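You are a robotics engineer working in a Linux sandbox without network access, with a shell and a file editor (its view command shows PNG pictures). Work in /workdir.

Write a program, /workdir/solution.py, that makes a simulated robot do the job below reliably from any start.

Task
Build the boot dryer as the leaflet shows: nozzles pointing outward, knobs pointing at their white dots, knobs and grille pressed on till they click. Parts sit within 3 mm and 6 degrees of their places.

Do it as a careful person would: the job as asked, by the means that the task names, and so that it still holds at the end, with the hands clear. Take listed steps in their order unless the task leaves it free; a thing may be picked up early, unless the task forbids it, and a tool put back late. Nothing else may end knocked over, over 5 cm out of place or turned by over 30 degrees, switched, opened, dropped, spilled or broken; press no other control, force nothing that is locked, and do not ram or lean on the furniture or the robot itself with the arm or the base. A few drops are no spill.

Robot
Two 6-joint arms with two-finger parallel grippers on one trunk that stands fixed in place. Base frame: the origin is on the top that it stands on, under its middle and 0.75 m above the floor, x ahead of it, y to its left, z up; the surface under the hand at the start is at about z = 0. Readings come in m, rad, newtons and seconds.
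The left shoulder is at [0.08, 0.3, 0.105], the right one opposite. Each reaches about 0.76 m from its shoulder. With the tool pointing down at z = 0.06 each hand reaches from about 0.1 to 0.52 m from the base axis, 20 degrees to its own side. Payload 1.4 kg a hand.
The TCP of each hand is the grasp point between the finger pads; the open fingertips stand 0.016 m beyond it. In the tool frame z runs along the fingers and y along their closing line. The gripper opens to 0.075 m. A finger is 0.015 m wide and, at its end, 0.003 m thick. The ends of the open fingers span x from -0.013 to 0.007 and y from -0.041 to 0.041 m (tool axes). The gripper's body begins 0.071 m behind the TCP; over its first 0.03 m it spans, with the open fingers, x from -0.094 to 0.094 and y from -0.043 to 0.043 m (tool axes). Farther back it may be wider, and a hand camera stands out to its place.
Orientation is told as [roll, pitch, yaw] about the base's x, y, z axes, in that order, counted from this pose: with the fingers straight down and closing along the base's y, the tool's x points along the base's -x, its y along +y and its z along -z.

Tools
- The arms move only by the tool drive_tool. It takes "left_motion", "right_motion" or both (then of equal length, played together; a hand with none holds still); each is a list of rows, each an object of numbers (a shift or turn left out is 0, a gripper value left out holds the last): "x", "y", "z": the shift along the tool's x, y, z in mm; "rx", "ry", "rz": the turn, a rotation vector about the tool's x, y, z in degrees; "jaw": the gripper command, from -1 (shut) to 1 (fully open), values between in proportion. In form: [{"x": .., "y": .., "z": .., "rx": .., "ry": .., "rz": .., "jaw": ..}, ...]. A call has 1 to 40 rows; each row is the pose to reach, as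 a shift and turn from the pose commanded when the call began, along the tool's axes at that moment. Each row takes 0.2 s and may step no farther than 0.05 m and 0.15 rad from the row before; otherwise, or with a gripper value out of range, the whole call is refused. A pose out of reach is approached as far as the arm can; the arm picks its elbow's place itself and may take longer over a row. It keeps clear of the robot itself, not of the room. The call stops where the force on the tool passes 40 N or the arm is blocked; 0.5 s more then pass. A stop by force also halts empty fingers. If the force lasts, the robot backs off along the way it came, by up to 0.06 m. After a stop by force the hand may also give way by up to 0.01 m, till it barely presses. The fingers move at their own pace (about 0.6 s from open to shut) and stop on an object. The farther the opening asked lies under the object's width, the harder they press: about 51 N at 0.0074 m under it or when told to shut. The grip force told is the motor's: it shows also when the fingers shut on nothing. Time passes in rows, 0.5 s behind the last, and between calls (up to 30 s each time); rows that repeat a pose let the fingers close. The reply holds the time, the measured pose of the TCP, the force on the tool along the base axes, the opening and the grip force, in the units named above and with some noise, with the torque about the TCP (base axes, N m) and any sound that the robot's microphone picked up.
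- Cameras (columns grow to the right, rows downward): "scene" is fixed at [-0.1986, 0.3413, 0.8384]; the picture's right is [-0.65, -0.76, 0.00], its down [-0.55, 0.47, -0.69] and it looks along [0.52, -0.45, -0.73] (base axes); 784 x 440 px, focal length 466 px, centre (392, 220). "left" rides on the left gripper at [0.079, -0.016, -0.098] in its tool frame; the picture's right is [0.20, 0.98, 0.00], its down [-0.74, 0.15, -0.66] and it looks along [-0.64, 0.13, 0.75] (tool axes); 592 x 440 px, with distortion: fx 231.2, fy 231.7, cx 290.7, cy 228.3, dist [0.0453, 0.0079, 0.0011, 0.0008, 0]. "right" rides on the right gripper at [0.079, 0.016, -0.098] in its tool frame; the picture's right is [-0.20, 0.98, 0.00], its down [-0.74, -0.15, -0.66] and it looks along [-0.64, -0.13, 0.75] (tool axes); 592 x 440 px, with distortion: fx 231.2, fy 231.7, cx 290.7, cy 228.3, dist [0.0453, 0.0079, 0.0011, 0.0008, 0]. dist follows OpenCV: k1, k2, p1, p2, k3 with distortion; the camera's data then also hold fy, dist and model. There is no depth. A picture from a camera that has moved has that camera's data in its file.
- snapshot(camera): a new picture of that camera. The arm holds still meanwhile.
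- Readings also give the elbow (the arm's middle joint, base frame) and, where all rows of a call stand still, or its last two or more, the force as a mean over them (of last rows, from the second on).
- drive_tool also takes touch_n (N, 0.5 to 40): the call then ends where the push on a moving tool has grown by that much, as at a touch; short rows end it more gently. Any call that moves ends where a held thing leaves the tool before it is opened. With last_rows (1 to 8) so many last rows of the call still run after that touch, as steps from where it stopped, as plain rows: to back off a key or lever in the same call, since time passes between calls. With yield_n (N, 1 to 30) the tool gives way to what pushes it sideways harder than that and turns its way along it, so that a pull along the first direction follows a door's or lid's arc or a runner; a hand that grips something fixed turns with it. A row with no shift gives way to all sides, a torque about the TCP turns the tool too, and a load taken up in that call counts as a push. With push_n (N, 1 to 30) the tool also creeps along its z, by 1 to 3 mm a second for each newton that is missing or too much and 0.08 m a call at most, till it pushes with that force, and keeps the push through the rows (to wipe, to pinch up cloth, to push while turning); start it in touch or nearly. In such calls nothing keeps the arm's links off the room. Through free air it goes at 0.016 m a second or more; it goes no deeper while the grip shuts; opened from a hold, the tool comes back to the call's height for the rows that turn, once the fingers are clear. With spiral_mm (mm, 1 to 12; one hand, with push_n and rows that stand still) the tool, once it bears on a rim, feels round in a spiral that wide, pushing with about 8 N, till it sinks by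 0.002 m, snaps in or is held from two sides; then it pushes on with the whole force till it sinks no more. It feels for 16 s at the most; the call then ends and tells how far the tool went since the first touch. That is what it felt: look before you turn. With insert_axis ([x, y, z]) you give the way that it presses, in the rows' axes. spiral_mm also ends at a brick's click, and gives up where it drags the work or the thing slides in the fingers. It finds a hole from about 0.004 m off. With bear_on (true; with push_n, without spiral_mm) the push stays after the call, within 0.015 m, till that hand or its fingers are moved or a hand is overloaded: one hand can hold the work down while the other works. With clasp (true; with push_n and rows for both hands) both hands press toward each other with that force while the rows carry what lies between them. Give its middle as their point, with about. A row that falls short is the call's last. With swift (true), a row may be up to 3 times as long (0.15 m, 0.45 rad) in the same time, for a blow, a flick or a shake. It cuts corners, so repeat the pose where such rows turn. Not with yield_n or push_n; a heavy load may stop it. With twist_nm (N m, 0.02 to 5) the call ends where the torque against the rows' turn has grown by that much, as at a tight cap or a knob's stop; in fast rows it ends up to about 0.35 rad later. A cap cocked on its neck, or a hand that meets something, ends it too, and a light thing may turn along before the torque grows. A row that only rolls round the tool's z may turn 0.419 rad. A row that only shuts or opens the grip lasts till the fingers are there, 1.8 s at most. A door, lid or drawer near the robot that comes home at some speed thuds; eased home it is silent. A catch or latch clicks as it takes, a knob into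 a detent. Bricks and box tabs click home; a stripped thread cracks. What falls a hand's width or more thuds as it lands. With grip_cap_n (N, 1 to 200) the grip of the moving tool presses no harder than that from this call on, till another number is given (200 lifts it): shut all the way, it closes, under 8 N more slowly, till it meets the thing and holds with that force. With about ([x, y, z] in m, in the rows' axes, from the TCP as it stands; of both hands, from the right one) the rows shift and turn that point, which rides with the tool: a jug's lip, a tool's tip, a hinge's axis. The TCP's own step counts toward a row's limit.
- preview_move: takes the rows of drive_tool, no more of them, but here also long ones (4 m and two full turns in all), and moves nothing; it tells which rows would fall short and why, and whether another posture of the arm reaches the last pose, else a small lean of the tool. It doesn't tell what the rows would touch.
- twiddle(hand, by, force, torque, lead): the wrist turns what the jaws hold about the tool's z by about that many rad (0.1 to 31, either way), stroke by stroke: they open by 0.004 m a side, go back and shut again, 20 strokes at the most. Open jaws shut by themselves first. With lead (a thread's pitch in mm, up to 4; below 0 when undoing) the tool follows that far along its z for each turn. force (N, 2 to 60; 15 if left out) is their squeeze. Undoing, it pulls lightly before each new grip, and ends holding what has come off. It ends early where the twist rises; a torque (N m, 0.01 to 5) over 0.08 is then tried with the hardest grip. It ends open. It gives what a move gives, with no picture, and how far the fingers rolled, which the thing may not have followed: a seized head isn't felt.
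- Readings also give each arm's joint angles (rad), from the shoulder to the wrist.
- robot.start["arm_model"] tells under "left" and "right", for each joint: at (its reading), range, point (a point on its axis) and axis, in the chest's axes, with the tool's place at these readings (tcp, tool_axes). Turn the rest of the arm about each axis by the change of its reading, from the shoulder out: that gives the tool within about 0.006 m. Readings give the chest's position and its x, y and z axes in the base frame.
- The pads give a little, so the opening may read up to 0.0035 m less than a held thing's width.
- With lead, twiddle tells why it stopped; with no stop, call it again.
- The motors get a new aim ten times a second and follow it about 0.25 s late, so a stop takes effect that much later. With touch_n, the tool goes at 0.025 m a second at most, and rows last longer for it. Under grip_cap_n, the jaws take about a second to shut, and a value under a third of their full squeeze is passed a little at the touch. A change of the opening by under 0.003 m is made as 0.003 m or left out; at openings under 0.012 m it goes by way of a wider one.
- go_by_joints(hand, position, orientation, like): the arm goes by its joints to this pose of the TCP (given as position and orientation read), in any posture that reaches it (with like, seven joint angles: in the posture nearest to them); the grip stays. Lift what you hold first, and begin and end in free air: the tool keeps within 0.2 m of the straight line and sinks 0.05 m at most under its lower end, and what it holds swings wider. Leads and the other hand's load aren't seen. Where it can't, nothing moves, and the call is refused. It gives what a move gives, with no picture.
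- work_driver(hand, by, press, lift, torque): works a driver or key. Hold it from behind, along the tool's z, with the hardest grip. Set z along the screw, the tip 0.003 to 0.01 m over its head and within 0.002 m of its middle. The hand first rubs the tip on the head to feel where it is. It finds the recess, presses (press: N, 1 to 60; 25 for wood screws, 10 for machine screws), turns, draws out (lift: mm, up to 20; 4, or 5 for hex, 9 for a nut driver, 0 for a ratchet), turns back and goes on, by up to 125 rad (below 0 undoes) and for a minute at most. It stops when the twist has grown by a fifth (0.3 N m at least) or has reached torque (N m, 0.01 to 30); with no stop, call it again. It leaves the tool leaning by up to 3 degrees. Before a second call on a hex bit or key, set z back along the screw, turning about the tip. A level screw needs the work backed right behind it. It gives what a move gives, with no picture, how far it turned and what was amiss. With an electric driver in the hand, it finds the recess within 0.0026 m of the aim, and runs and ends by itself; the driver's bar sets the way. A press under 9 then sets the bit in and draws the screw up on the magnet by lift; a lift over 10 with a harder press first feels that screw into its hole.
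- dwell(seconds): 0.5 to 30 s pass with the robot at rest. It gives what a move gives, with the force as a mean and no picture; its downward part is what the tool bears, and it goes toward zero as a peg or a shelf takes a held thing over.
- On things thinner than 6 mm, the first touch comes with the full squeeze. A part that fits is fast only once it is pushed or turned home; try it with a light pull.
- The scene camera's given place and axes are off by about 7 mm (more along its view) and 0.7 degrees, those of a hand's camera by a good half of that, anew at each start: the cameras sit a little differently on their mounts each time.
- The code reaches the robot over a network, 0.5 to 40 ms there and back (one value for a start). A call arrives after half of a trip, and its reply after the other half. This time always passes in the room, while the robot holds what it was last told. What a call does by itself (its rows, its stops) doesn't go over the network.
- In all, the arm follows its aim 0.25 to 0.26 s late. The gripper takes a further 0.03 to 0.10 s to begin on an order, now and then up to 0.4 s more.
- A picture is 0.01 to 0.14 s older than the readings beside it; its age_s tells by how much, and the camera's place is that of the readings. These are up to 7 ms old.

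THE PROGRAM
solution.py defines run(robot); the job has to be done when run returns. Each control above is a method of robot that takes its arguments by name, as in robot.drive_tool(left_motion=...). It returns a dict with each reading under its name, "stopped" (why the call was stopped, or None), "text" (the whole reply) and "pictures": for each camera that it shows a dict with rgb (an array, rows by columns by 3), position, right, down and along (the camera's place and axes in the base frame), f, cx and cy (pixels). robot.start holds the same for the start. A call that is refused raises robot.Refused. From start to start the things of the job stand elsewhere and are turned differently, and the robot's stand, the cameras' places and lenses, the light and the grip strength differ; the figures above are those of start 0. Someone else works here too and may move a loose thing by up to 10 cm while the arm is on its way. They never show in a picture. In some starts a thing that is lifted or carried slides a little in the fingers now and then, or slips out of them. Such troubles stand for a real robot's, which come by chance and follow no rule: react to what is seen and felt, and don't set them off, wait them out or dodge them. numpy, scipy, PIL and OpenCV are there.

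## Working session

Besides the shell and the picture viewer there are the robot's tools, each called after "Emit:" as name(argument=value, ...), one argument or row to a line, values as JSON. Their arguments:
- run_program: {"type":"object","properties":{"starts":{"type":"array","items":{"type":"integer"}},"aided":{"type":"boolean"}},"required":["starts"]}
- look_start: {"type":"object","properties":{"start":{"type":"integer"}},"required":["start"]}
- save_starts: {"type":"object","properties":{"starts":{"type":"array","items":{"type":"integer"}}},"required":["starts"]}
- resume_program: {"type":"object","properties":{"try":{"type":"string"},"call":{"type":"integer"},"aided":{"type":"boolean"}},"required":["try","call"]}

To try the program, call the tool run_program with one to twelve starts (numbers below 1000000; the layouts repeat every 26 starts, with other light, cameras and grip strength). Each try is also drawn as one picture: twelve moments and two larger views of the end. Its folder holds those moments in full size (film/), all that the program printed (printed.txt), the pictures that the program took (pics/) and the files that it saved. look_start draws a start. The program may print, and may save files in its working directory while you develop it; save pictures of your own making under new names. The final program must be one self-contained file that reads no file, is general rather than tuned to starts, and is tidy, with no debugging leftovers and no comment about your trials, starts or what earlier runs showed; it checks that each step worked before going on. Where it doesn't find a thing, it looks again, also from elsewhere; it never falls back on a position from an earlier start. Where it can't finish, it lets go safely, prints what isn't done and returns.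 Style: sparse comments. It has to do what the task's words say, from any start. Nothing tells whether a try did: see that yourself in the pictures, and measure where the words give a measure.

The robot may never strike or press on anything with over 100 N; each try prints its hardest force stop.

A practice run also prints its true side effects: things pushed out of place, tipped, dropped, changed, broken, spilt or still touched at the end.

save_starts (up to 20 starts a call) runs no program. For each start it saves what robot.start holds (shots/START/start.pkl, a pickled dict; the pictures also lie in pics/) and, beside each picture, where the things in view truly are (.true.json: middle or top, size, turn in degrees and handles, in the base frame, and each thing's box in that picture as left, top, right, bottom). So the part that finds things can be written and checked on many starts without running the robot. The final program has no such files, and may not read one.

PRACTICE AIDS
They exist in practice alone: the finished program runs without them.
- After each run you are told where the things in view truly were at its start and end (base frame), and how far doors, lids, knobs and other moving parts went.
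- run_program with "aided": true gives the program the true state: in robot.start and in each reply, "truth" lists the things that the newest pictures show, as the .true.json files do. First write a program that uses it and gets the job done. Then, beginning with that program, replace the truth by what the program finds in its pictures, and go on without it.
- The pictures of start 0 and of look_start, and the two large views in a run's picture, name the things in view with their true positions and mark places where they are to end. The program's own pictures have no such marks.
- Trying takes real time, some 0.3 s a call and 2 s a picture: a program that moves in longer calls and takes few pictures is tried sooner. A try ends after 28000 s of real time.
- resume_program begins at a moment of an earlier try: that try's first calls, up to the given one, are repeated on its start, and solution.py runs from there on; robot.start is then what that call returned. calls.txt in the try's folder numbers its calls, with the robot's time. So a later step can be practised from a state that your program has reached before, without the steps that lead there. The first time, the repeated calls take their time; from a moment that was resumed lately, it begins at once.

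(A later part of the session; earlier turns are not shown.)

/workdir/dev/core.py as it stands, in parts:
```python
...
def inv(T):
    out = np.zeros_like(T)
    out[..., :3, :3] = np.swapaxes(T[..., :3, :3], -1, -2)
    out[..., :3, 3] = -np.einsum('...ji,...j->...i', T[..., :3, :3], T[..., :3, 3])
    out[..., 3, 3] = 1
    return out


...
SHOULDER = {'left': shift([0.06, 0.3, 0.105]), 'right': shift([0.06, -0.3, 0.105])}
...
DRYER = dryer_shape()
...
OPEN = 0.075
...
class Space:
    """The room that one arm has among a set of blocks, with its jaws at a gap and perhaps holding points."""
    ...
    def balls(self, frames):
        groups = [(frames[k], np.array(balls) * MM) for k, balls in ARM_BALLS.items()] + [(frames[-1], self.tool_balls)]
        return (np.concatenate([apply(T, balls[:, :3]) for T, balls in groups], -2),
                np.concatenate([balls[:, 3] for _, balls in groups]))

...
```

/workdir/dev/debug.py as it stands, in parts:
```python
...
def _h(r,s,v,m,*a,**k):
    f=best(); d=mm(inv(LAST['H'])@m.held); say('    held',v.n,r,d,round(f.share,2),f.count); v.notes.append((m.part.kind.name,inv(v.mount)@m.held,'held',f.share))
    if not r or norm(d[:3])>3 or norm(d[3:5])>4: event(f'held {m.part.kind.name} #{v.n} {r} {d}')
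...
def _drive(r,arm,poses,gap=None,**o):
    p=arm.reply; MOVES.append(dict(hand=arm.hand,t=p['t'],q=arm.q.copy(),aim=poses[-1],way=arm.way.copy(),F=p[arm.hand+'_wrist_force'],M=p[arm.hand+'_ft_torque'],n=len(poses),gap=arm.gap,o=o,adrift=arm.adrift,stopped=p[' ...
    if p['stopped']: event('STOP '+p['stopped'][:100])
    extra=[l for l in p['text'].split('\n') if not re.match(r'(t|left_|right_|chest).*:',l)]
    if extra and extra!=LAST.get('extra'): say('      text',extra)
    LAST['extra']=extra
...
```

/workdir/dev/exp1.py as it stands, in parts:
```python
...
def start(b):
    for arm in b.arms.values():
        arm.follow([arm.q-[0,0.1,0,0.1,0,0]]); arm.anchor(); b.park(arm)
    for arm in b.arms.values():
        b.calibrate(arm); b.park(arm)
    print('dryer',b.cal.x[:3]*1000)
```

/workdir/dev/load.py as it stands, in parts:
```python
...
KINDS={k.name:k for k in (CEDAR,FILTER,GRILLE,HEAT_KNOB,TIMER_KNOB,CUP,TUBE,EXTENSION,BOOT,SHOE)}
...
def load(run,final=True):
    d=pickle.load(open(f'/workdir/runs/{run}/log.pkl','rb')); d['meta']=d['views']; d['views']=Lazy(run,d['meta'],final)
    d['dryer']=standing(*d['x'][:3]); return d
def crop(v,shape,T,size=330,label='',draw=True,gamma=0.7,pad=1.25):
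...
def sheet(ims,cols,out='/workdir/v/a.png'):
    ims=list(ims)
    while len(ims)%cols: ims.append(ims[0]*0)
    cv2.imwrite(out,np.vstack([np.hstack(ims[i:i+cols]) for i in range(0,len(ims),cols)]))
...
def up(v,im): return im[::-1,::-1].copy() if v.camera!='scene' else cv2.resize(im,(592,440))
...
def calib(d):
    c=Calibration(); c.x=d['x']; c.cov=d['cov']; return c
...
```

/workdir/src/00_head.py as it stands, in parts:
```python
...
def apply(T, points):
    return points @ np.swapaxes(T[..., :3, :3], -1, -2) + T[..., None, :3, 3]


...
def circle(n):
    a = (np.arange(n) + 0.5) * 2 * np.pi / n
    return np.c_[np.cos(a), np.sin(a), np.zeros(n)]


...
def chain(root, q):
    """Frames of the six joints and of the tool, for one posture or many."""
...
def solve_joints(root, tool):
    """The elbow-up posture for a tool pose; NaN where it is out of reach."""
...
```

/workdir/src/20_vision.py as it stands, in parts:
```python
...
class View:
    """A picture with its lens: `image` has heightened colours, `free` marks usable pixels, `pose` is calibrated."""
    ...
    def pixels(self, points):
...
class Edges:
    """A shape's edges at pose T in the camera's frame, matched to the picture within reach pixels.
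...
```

```bash
cd /workdir; sed -i "s/inv(v.mount)@m.held/inv(LOG[v.n]['mount'])@m.held/" dev/debug.py; head -12 /tmp/mon.txt | cut -c1-130; sed -n 20,30p /tmp/mon.txt | cut -c1-130;  grep -v "sight\|^ *File\|^    [a-z~^].*(" runs/015_start1/debug.txt | cut -c1-250 | head -30; grep -v sight runs/015_start18/debug.txt | cut -c1-200 | sed -n 2,16p; grep -A3 "!!" runs/015_start3/debug.txt | cut -c1-300 | head
```

```text
14:45:27
Mem:            3984         349        3547          13         310        3635
USER       PID %CPU %MEM    VSZ   RSS TTY      STAT START   TIME COMMAND
root         1  0.4  0.3  65404 13460 ?        S<Ll 12:35   0:32 /process_api --firecracker-init --addr 0.0.0.0:2024 --max-ws-buff
agent      443  0.0  0.1   6212  5252 ?        Ss   12:35   0:00 bash /dev/fd/3
14:45:47
Mem:            3984         342        3614          13         250        3642
USER       PID %CPU %MEM    VSZ   RSS TTY      STAT START   TIME COMMAND
root         1  0.4  0.3  65404 13460 ?        S<Ll 12:35   0:32 /process_api --firecracker-init --addr 0.0.0.0:2024 --max-ws-buff
agent      443  0.0  0.1   6212  5252 ?        Ss   12:35   0:00 bash /dev/fd/3
Mem:            3984         927        2944          13         335        3056
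USER       PID %CPU %MEM    VSZ   RSS TTY      STAT START   TIME COMMAND
14:46:47
Mem:            3984        1011        2840          13         354        2972
USER       PID %CPU %MEM    VSZ   RSS TTY      STAT START   TIME COMMAND
      text ["left joints allow a turn about the tool's z of: [2.094, -2.094]"]
      text ["right joints allow a turn about the tool's z of: [2.094, -2.094]"]
      text ["left joints allow a turn about the tool's z of: [2.269, -2.443]"]
      text ["right joints allow a turn about the tool's z of: [2.269, -2.269]"]
      text ["right joints allow a turn about the tool's z of: [2.443, -1.571]"]
      text ["right joints allow a turn about the tool's z of: [0.349, -3.84]"]
      text ["right joints allow a turn about the tool's z of: [1.571, -2.618]"]
      text ["right joints allow a turn about the tool's z of: [3.665, -0.524]"]
      text ["right joints allow a turn about the tool's z of: [0.524, -1.396]"]
      text ["right joints allow a turn about the tool's z of: [0.524, -3.665]"]
      text ["right joints allow a turn about the tool's z of: [1.571, -2.618]"]
      text ["right joints allow a turn about the tool's z of: [2.618, -1.571]"]
      text ["right joints allow a turn about the tool's z of: [0.698, -3.316]"]
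      text ["right joints allow a turn about the tool's z of: [2.269, -2.269]"]
      text ["left joints allow a turn about the tool's z of: [1.745, -2.618]"]
      text ["left joints allow a turn about the tool's z of: [0.698, -0.524]"]
      text ["left joints allow a turn about the tool's z of: [0.349, -3.84]"]
      text ["left joints allow a turn about the tool's z of: [2.269, -1.92]"]
      text ["left joints allow a turn about the tool's z of: [2.793, -1.396]"]
      text ["left joints allow a turn about the tool's z of: [0.873, -1.571]"]
      text ["left joints allow a turn about the tool's z of: [1.222, -2.967]"]
      text ["left joints allow a turn about the tool's z of: [2.269, -1.92]"]
      text ["left joints allow a turn about the tool's z of: [1.92, -1.92]"]
      text ["left joints allow a turn about the tool's z of: [2.269, -2.269]"]
      text ["left joints allow a turn about the tool's z of: [1.92, -2.269]"]
      text ["left joints allow a turn about the tool's z of: [2.793, -1.571]"]
      text ["left joints allow a turn about the tool's z of: [3.142, -1.222]"]
      text ["left joints allow a turn about the tool's z of: [2.967, -1.222]"]
      text ["left joints allow a turn about the tool's z of: [2.269, -2.443]"]
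      text ["right joints allow a turn about the tool's z of: [0.873, -3.665]"]
      text ["right joints allow a turn about the tool's z of: [2.094, -2.094]"]
      text ["left joints allow a turn about the tool's z of: [2.269, -2.269]"]
      text ["right joints allow a turn about the tool's z of: [2.269, -2.269]"]
      text ["right joints allow a turn about the tool's z of: [2.443, -1.571]"]
      text ["right joints allow a turn about the tool's z of: [0.873, -3.316]"]
      text ["right joints allow a turn about the tool's z of: [3.316, -0.873]"]
      text ["right joints allow a turn about the tool's z of: [1.222, -3.142]"]
      text ["right joints allow a turn about the tool's z of: [2.269, -2.269]"]
      text ["right joints allow a turn about the tool's z of: [0.873, -3.491]"]
      text ["right joints allow a turn about the tool's z of: [1.047, -3.142]"]
      text ["right joints allow a turn about the tool's z of: [3.84, -0.349]"]
      text ["right joints allow a turn about the tool's z of: [2.269, -2.269]"]
      text ["left joints allow a turn about the tool's z of: [0.349, -3.84]"]
      text ["left joints allow a turn about the tool's z of: [2.793, -1.396]"]
      text ["left joints allow a turn about the tool's z of: [3.665, -0.524]"]
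!! 104:STOP stopped in row 4 (right hand): the arm was blocked; the commanded pose is now the measured one
      text ["right joints allow a turn about the tool's z of: [2.618, -1.92]", 'the right forearm leant on something, up to 16 N', 'stops so far: 1', 'stopped in row 4 (right hand): the arm was blocked; the commanded pose is now the measured one']
!! 106:STOP stopped in row 3 (right hand): the arm was blocked; the commanded pose is now the measured one
      text ["right joints allow a turn about the tool's z of: [2.269, -1.745]", 'the right forearm leant on something, up to 20 N', 'stops so far: 2', 'stopped in row 3 (right hand): the arm was blocked; the commanded pose is now the measured one']
!! 106:FAILED the arm was held up in look_round
      text ["right joints allow a turn about the tool's z of: [2.094, -2.094]", 'the right forearm leant on something, up to 8 N', 'stops so far: 2']
      text ["right joints allow a turn about the tool's z of: [1.222, -2.967]", 'stops so far: 2']
      text ["right joints allow a turn about the tool's z of: [2.443, -1.745]", 'stops so far: 2']
```

```bash
cd /workdir/dev; cat > show.py <<'EOF'
from load import *
# show.py run n n n ...   -> crops of the noted fits;  n:f = full picture
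run=glob.glob(f'/workdir/runs/{sys.argv[1]}')[0].split('/')[-1]; d=load(run,False); ims=[]
for a in sys.argv[2:]:
    v=d['views'][int(a.split(':')[0])]
    if a.endswith(':f'):
        im=v.rgb[...,::-1].copy()
        for name,T,who,sh in v.notes:
            for p in Edges(v,DRYER if name=='dryer' else KINDS[name].shape,T,2).uv: cv2.circle(im,(int(p[0]*4),int(p[1]*4)),2,(0,255,0),-1,cv2.LINE_AA,2)
        im=cv2.resize(up(v,im),(444,330)); cv2.putText(im,a,(3,14),0,0.45,(0,255,255),1); ims.append(im); continue
    for name,T,who,sh in v.notes:
        if name!='dryer' and who!='review': ims.append(np.pad(crop(v,KINDS[name].shape,T,330,f'{v.n} {who} {sh:.2f}',draw=not a.endswith(':n'),pad=1.5),((0,0),(0,114*any(x.endswith(':f') for x in sys.argv[2:])),(0,0))))
sheet(ims,min(len(ims),3 if ims[0].shape[1]>400 else 4))
EOF
python3 show.py 015_start18 27:f 28:f 27 28 28:n
```

```text
(no output)
```

View /workdir/v/a.png

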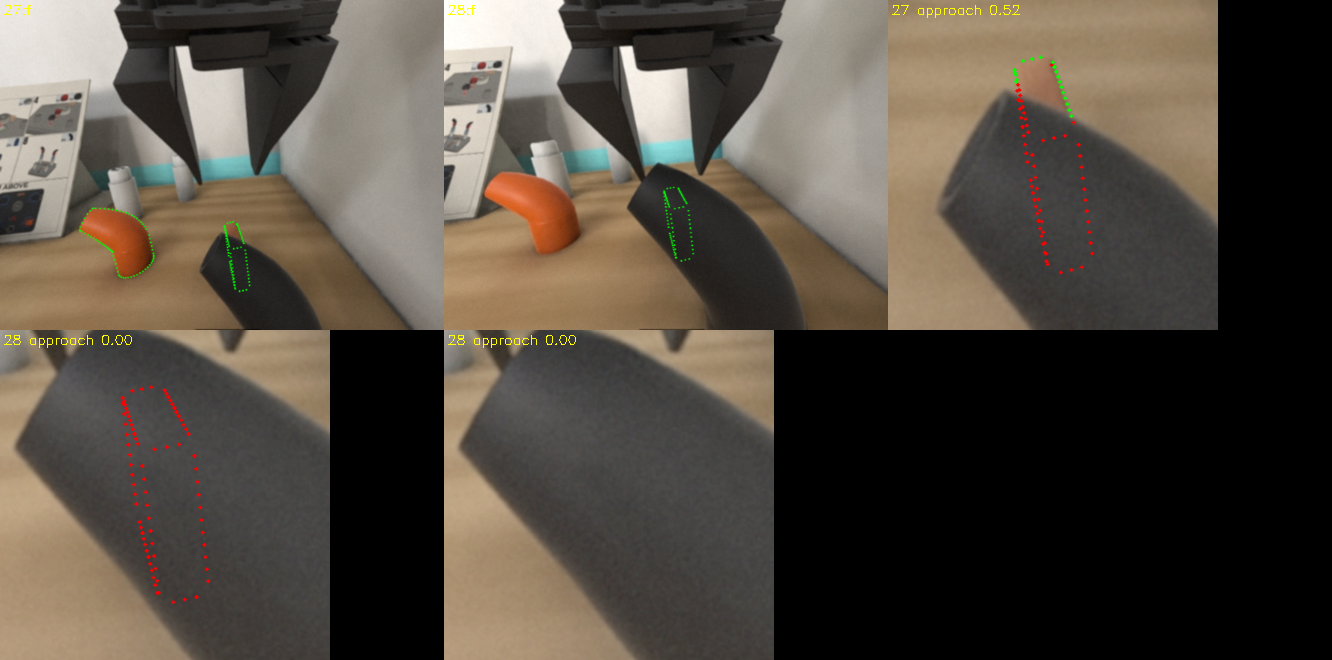

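```bash
cd /workdir; sed -i "s/(t|left_|right_|chest).\*:/(t|left|right|chest|stops so)[^:]*:/" dev/debug.py; grep -n "extra=" dev/debug.py | head -1; cd dev; python3 - <<'EOF'
from load import *
np.set_printoptions(precision=2)
d=load('015_start3',False); cal=calib(d)
for m in d['moves']:
    if 98<m['t']<112:
        print(round(m['t'],1),m['hand'],m['q'],solve_joints(SHOULDER[m['hand']],m['aim']),m['who'],m['F'],bool(m['stopped']))
        if m['stopped']:
            sp=Space(cal,m['hand'],[],OPEN); c,r=sp.balls(chain(SHOULDER[m['hand']],m['q'][None])); print(c[0,:9]*1000); print(d['room']['walls'][0][0][1,3]+d['room']['walls'][0][1][1], d['bounds'])
print([(i,round(e['t'])) for i,e in enumerate(d['meta'])][20:])
EOF
ls ../runs/015_start3/film
```

```text
48:    extra=[l for l in p['text'].split('\n') if not re.match(r'(t|left|right|chest|stops so)[^:]*:',l)]
100.5 right [-1.53 -0.28  1.96  1.42  0.03 -0.81] [-1.54 -0.27  1.97  1.42  0.03 -0.82] follow [1.1, 0.2, 0.3] False
103.0 right [-1.36 -0.25  1.96  1.42  0.04 -0.42] [-1.34 -0.23  1.94  1.42  0.06 -0.4 ] follow [-0.5, 1.3, -2.3] False
104.3 right [-1.27 -0.21  1.92  1.43  0.03 -0.28] [-0.92 -0.05  1.76  1.4  -0.02  0.56] follow [2.6, 0.0, 0.9] True
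[[  57.9  -293.16  232.13]
 [  53.6  -279.19  300.59]
 [  49.67 -266.41  363.18]
 [  57.79 -292.83  414.76]
 [  75.46 -350.27  411.16]
 [  91.45 -402.31  403.32]
 [ 107.45 -454.34  395.48]
 [ 123.45 -506.37  387.64]
 [ 123.36 -506.08  313.64]]
-0.5899999999999997 [[-0.1  -0.59  0.  ]
 [ 0.69  0.58  0.  ]]
106.2 right [-1.2  -0.18  1.88  1.48  0.03 -0.16] [-1.07 -0.1   1.77  1.45  0.04  0.17] follow [2.6, -0.9, 0.7] True
[[  58.93 -297.23  232.96]
 [  54.49 -285.69  301.85]
 [  50.43 -275.14  364.85]
 [  60.1  -300.26  416.82]
 [  81.7  -356.39  414.05]
 [ 101.3  -407.29  406.97]
 [ 120.89 -458.19  399.89]
 [ 140.48 -509.09  392.81]
 [ 139.59 -506.78  318.85]]
-0.5899999999999997 [[-0.1  -0.59  0.  ]
 [ 0.69  0.58  0.  ]]
109.6 right [-0.86 -0.14  1.55  1.41 -0.03 -0.01] [-0.85 -0.13  1.54  1.4  -0.03  0.01] follow [-1.0, 0.2, -0.6] False
111.9 right [-0.46  0.42  1.09  1.39  0.18  0.79] [-0.45  0.43  1.08  1.4   0.19  0.8 ] follow [-3.3, 0.6, -2.2] False
[(20, 91), (21, 94), (22, 100), (23, 112), (24, 114), (25, 118), (26, 128), (27, 132), (28, 138)]
00_0s.png
01_12s.png
02_27s.png
03_41s.png
04_54s.png
05_67s.png
06_74s.png
07_87s.png
08_101s.png
09_112s.png
10_129s.png
11_138s.png
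```

View /workdir/runs/015_start3/film.png

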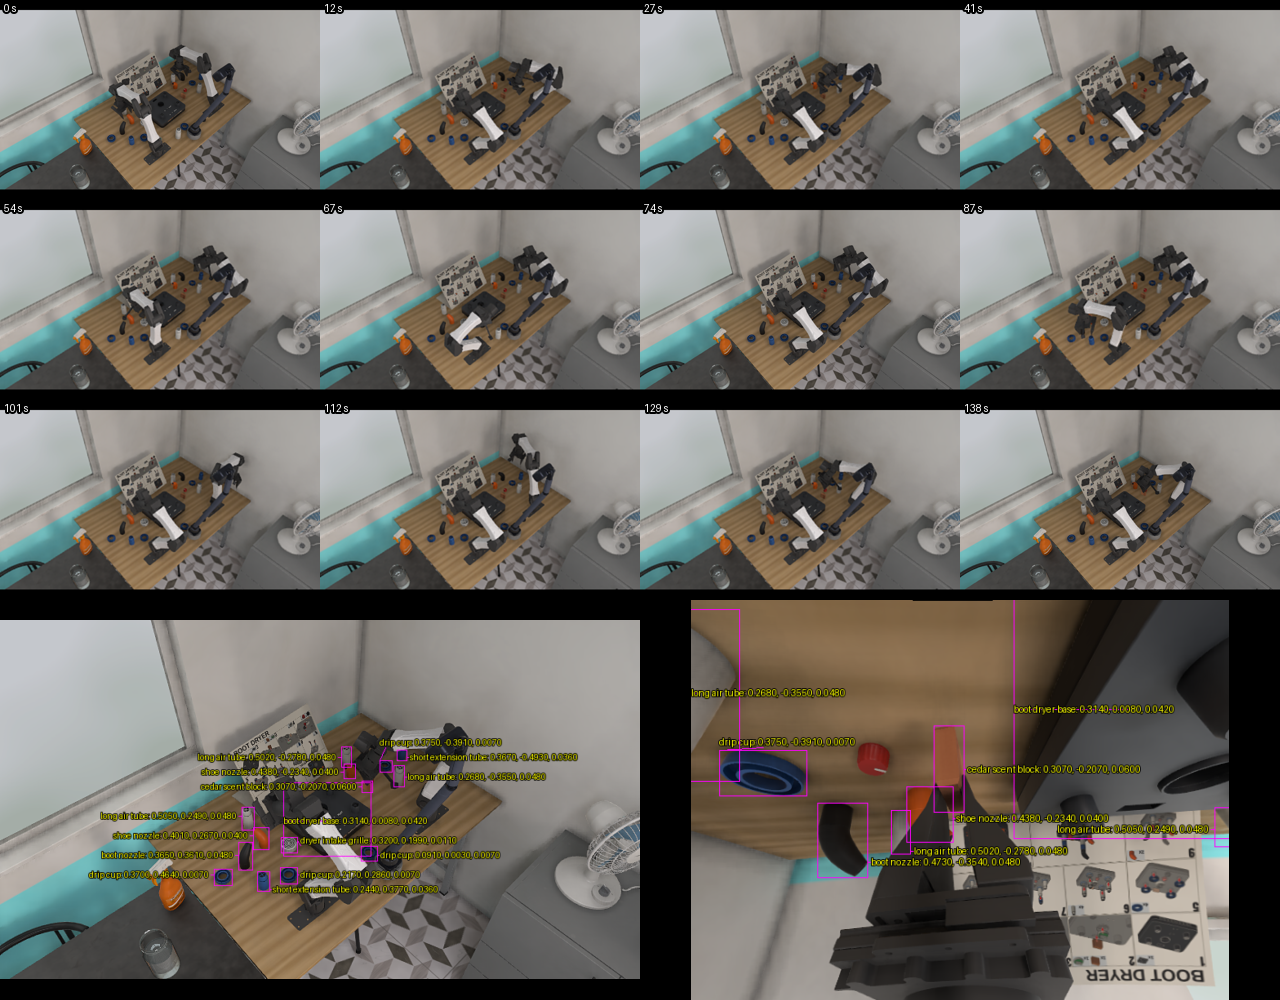

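```bash
cd /workdir/dev; python3 - <<'EOF'
from load import *
d=load('015_start3',False)
ims=[cv2.resize(cv2.imread(f'../runs/015_start3/film/{f}'),(784,440)) for f in ('00_0s.png','08_101s.png')]
st=pickle.load(open('../shots/3/start.pkl','rb')); v=View('scene',st['pictures']['scene'])
def draw(v,im):
    for y,c in ((-0.59,(0,0,255)),(-0.55,(0,255,0))):
        for z in (0,):
            P=np.array([[x,y,z] for x in np.arange(-0.1,0.7,0.02)]); C=apply(inv(v.pose),P)
            for p in v.pixels(C[C[:,2]>0.02]): cv2.circle(im,(int(p[0]),int(p[1])),1,c,-1)
    return im
for i in (22,23):
    w=d['views'][i]; ims.append(np.pad(draw(w,w.rgb[...,::-1].copy())[::-1,::-1],((0,0),(0,192),(0,0))))
ims[0]=draw(v,v.rgb[...,::-1].copy())
sheet(ims,2)
print(d['x'][9:69].reshape(2,5,6)[:,:2]*1000)
EOF
```

```text
[[[ -6.7   7.3  -2.4   3.3  -8.9   0. ]
  [  0.3  -6.  -10.8 -19.6  19.1 -72.7]]

 [[ 12.3   0.5  -7.9   3.  -17.1  -0.2]
  [ -4.   14.4 -31.9  79.6   9.3  35.8]]]
```

View /workdir/v/a.png

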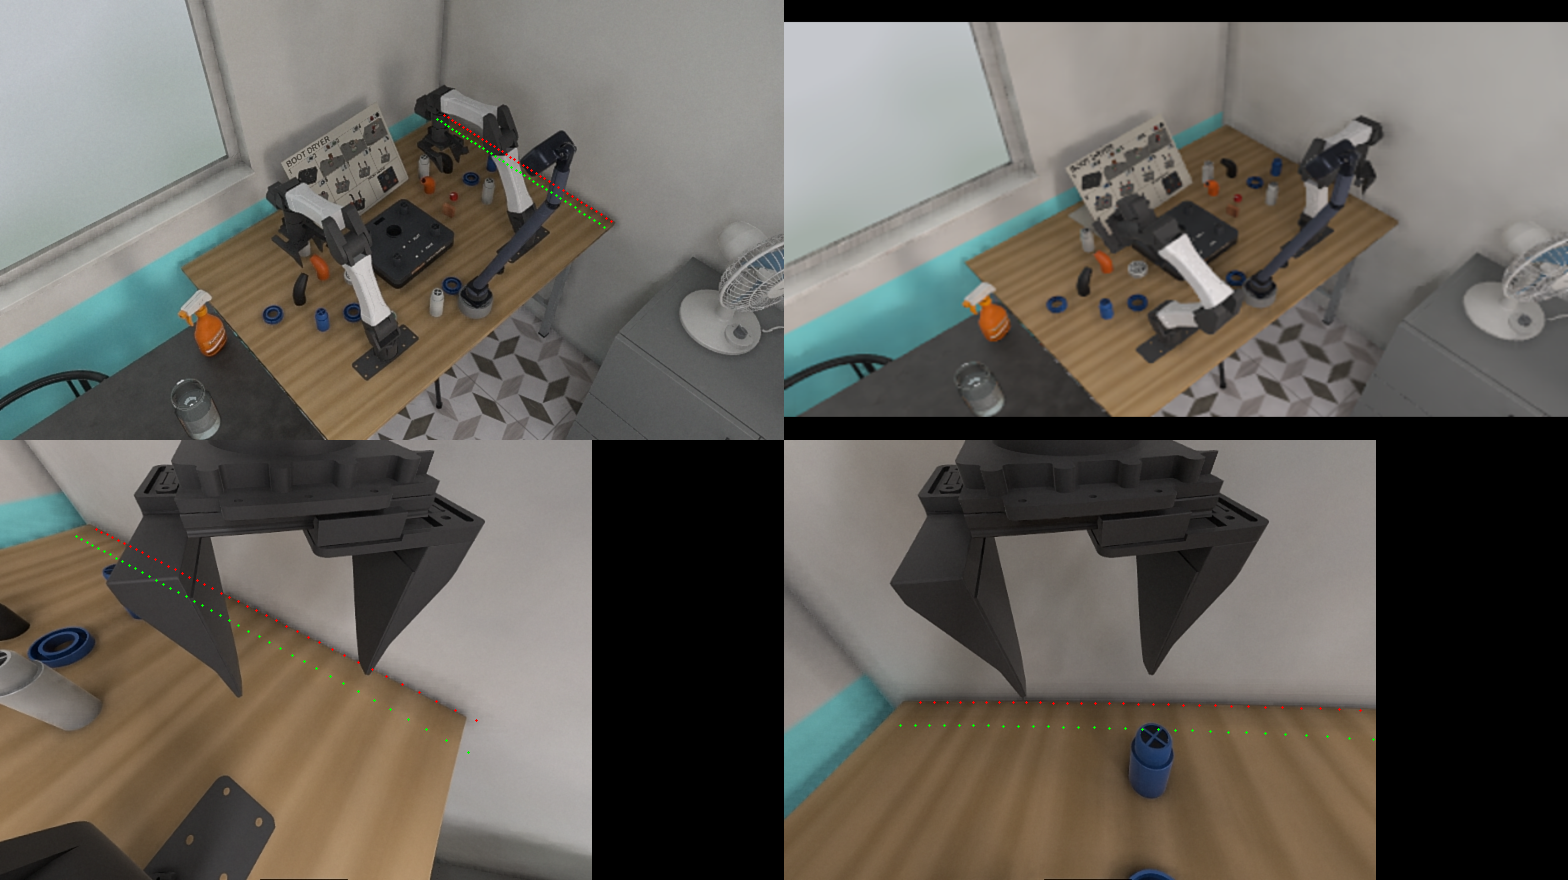

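```bash
cd /workdir; ls; ls src dev; wc -l src/*.py
```

```text
build.py
d1
dev
pics
runs
shots
solution.py
src
start0
v
dev:
__pycache__
ba.py
ba2.py
core.py
debug.py
exp1.py
kin.py
load.py
mont.py
ov.py
prev_rows.pkl
shapes.py
show.py
sub.py
t1.py
t10.py
t11.py
t12.py
t13.py
t14.py
t15.py
t16.py
t17.py
t18.py
t19.py
t2.py
t20.py
t21.py
t22.py
t3.py
t4.py
t5.py
t6.py
t7.py
vis.py
x.py
zoom.py

src:
00_head.py
10_shapes.py
20_vision.py
30_calibration.py
40_arm.py
50_space.py
60_parts.py
65_scene.py
70_finding.py
80_survey.py
90_builder.py
  172 src/00_head.py
  278 src/10_shapes.py
  219 src/20_vision.py
  118 src/30_calibration.py
  144 src/40_arm.py
   87 src/50_space.py
  109 src/60_parts.py
  253 src/65_scene.py
  127 src/70_finding.py
  243 src/80_survey.py
  312 src/90_builder.py
 2062 total
```

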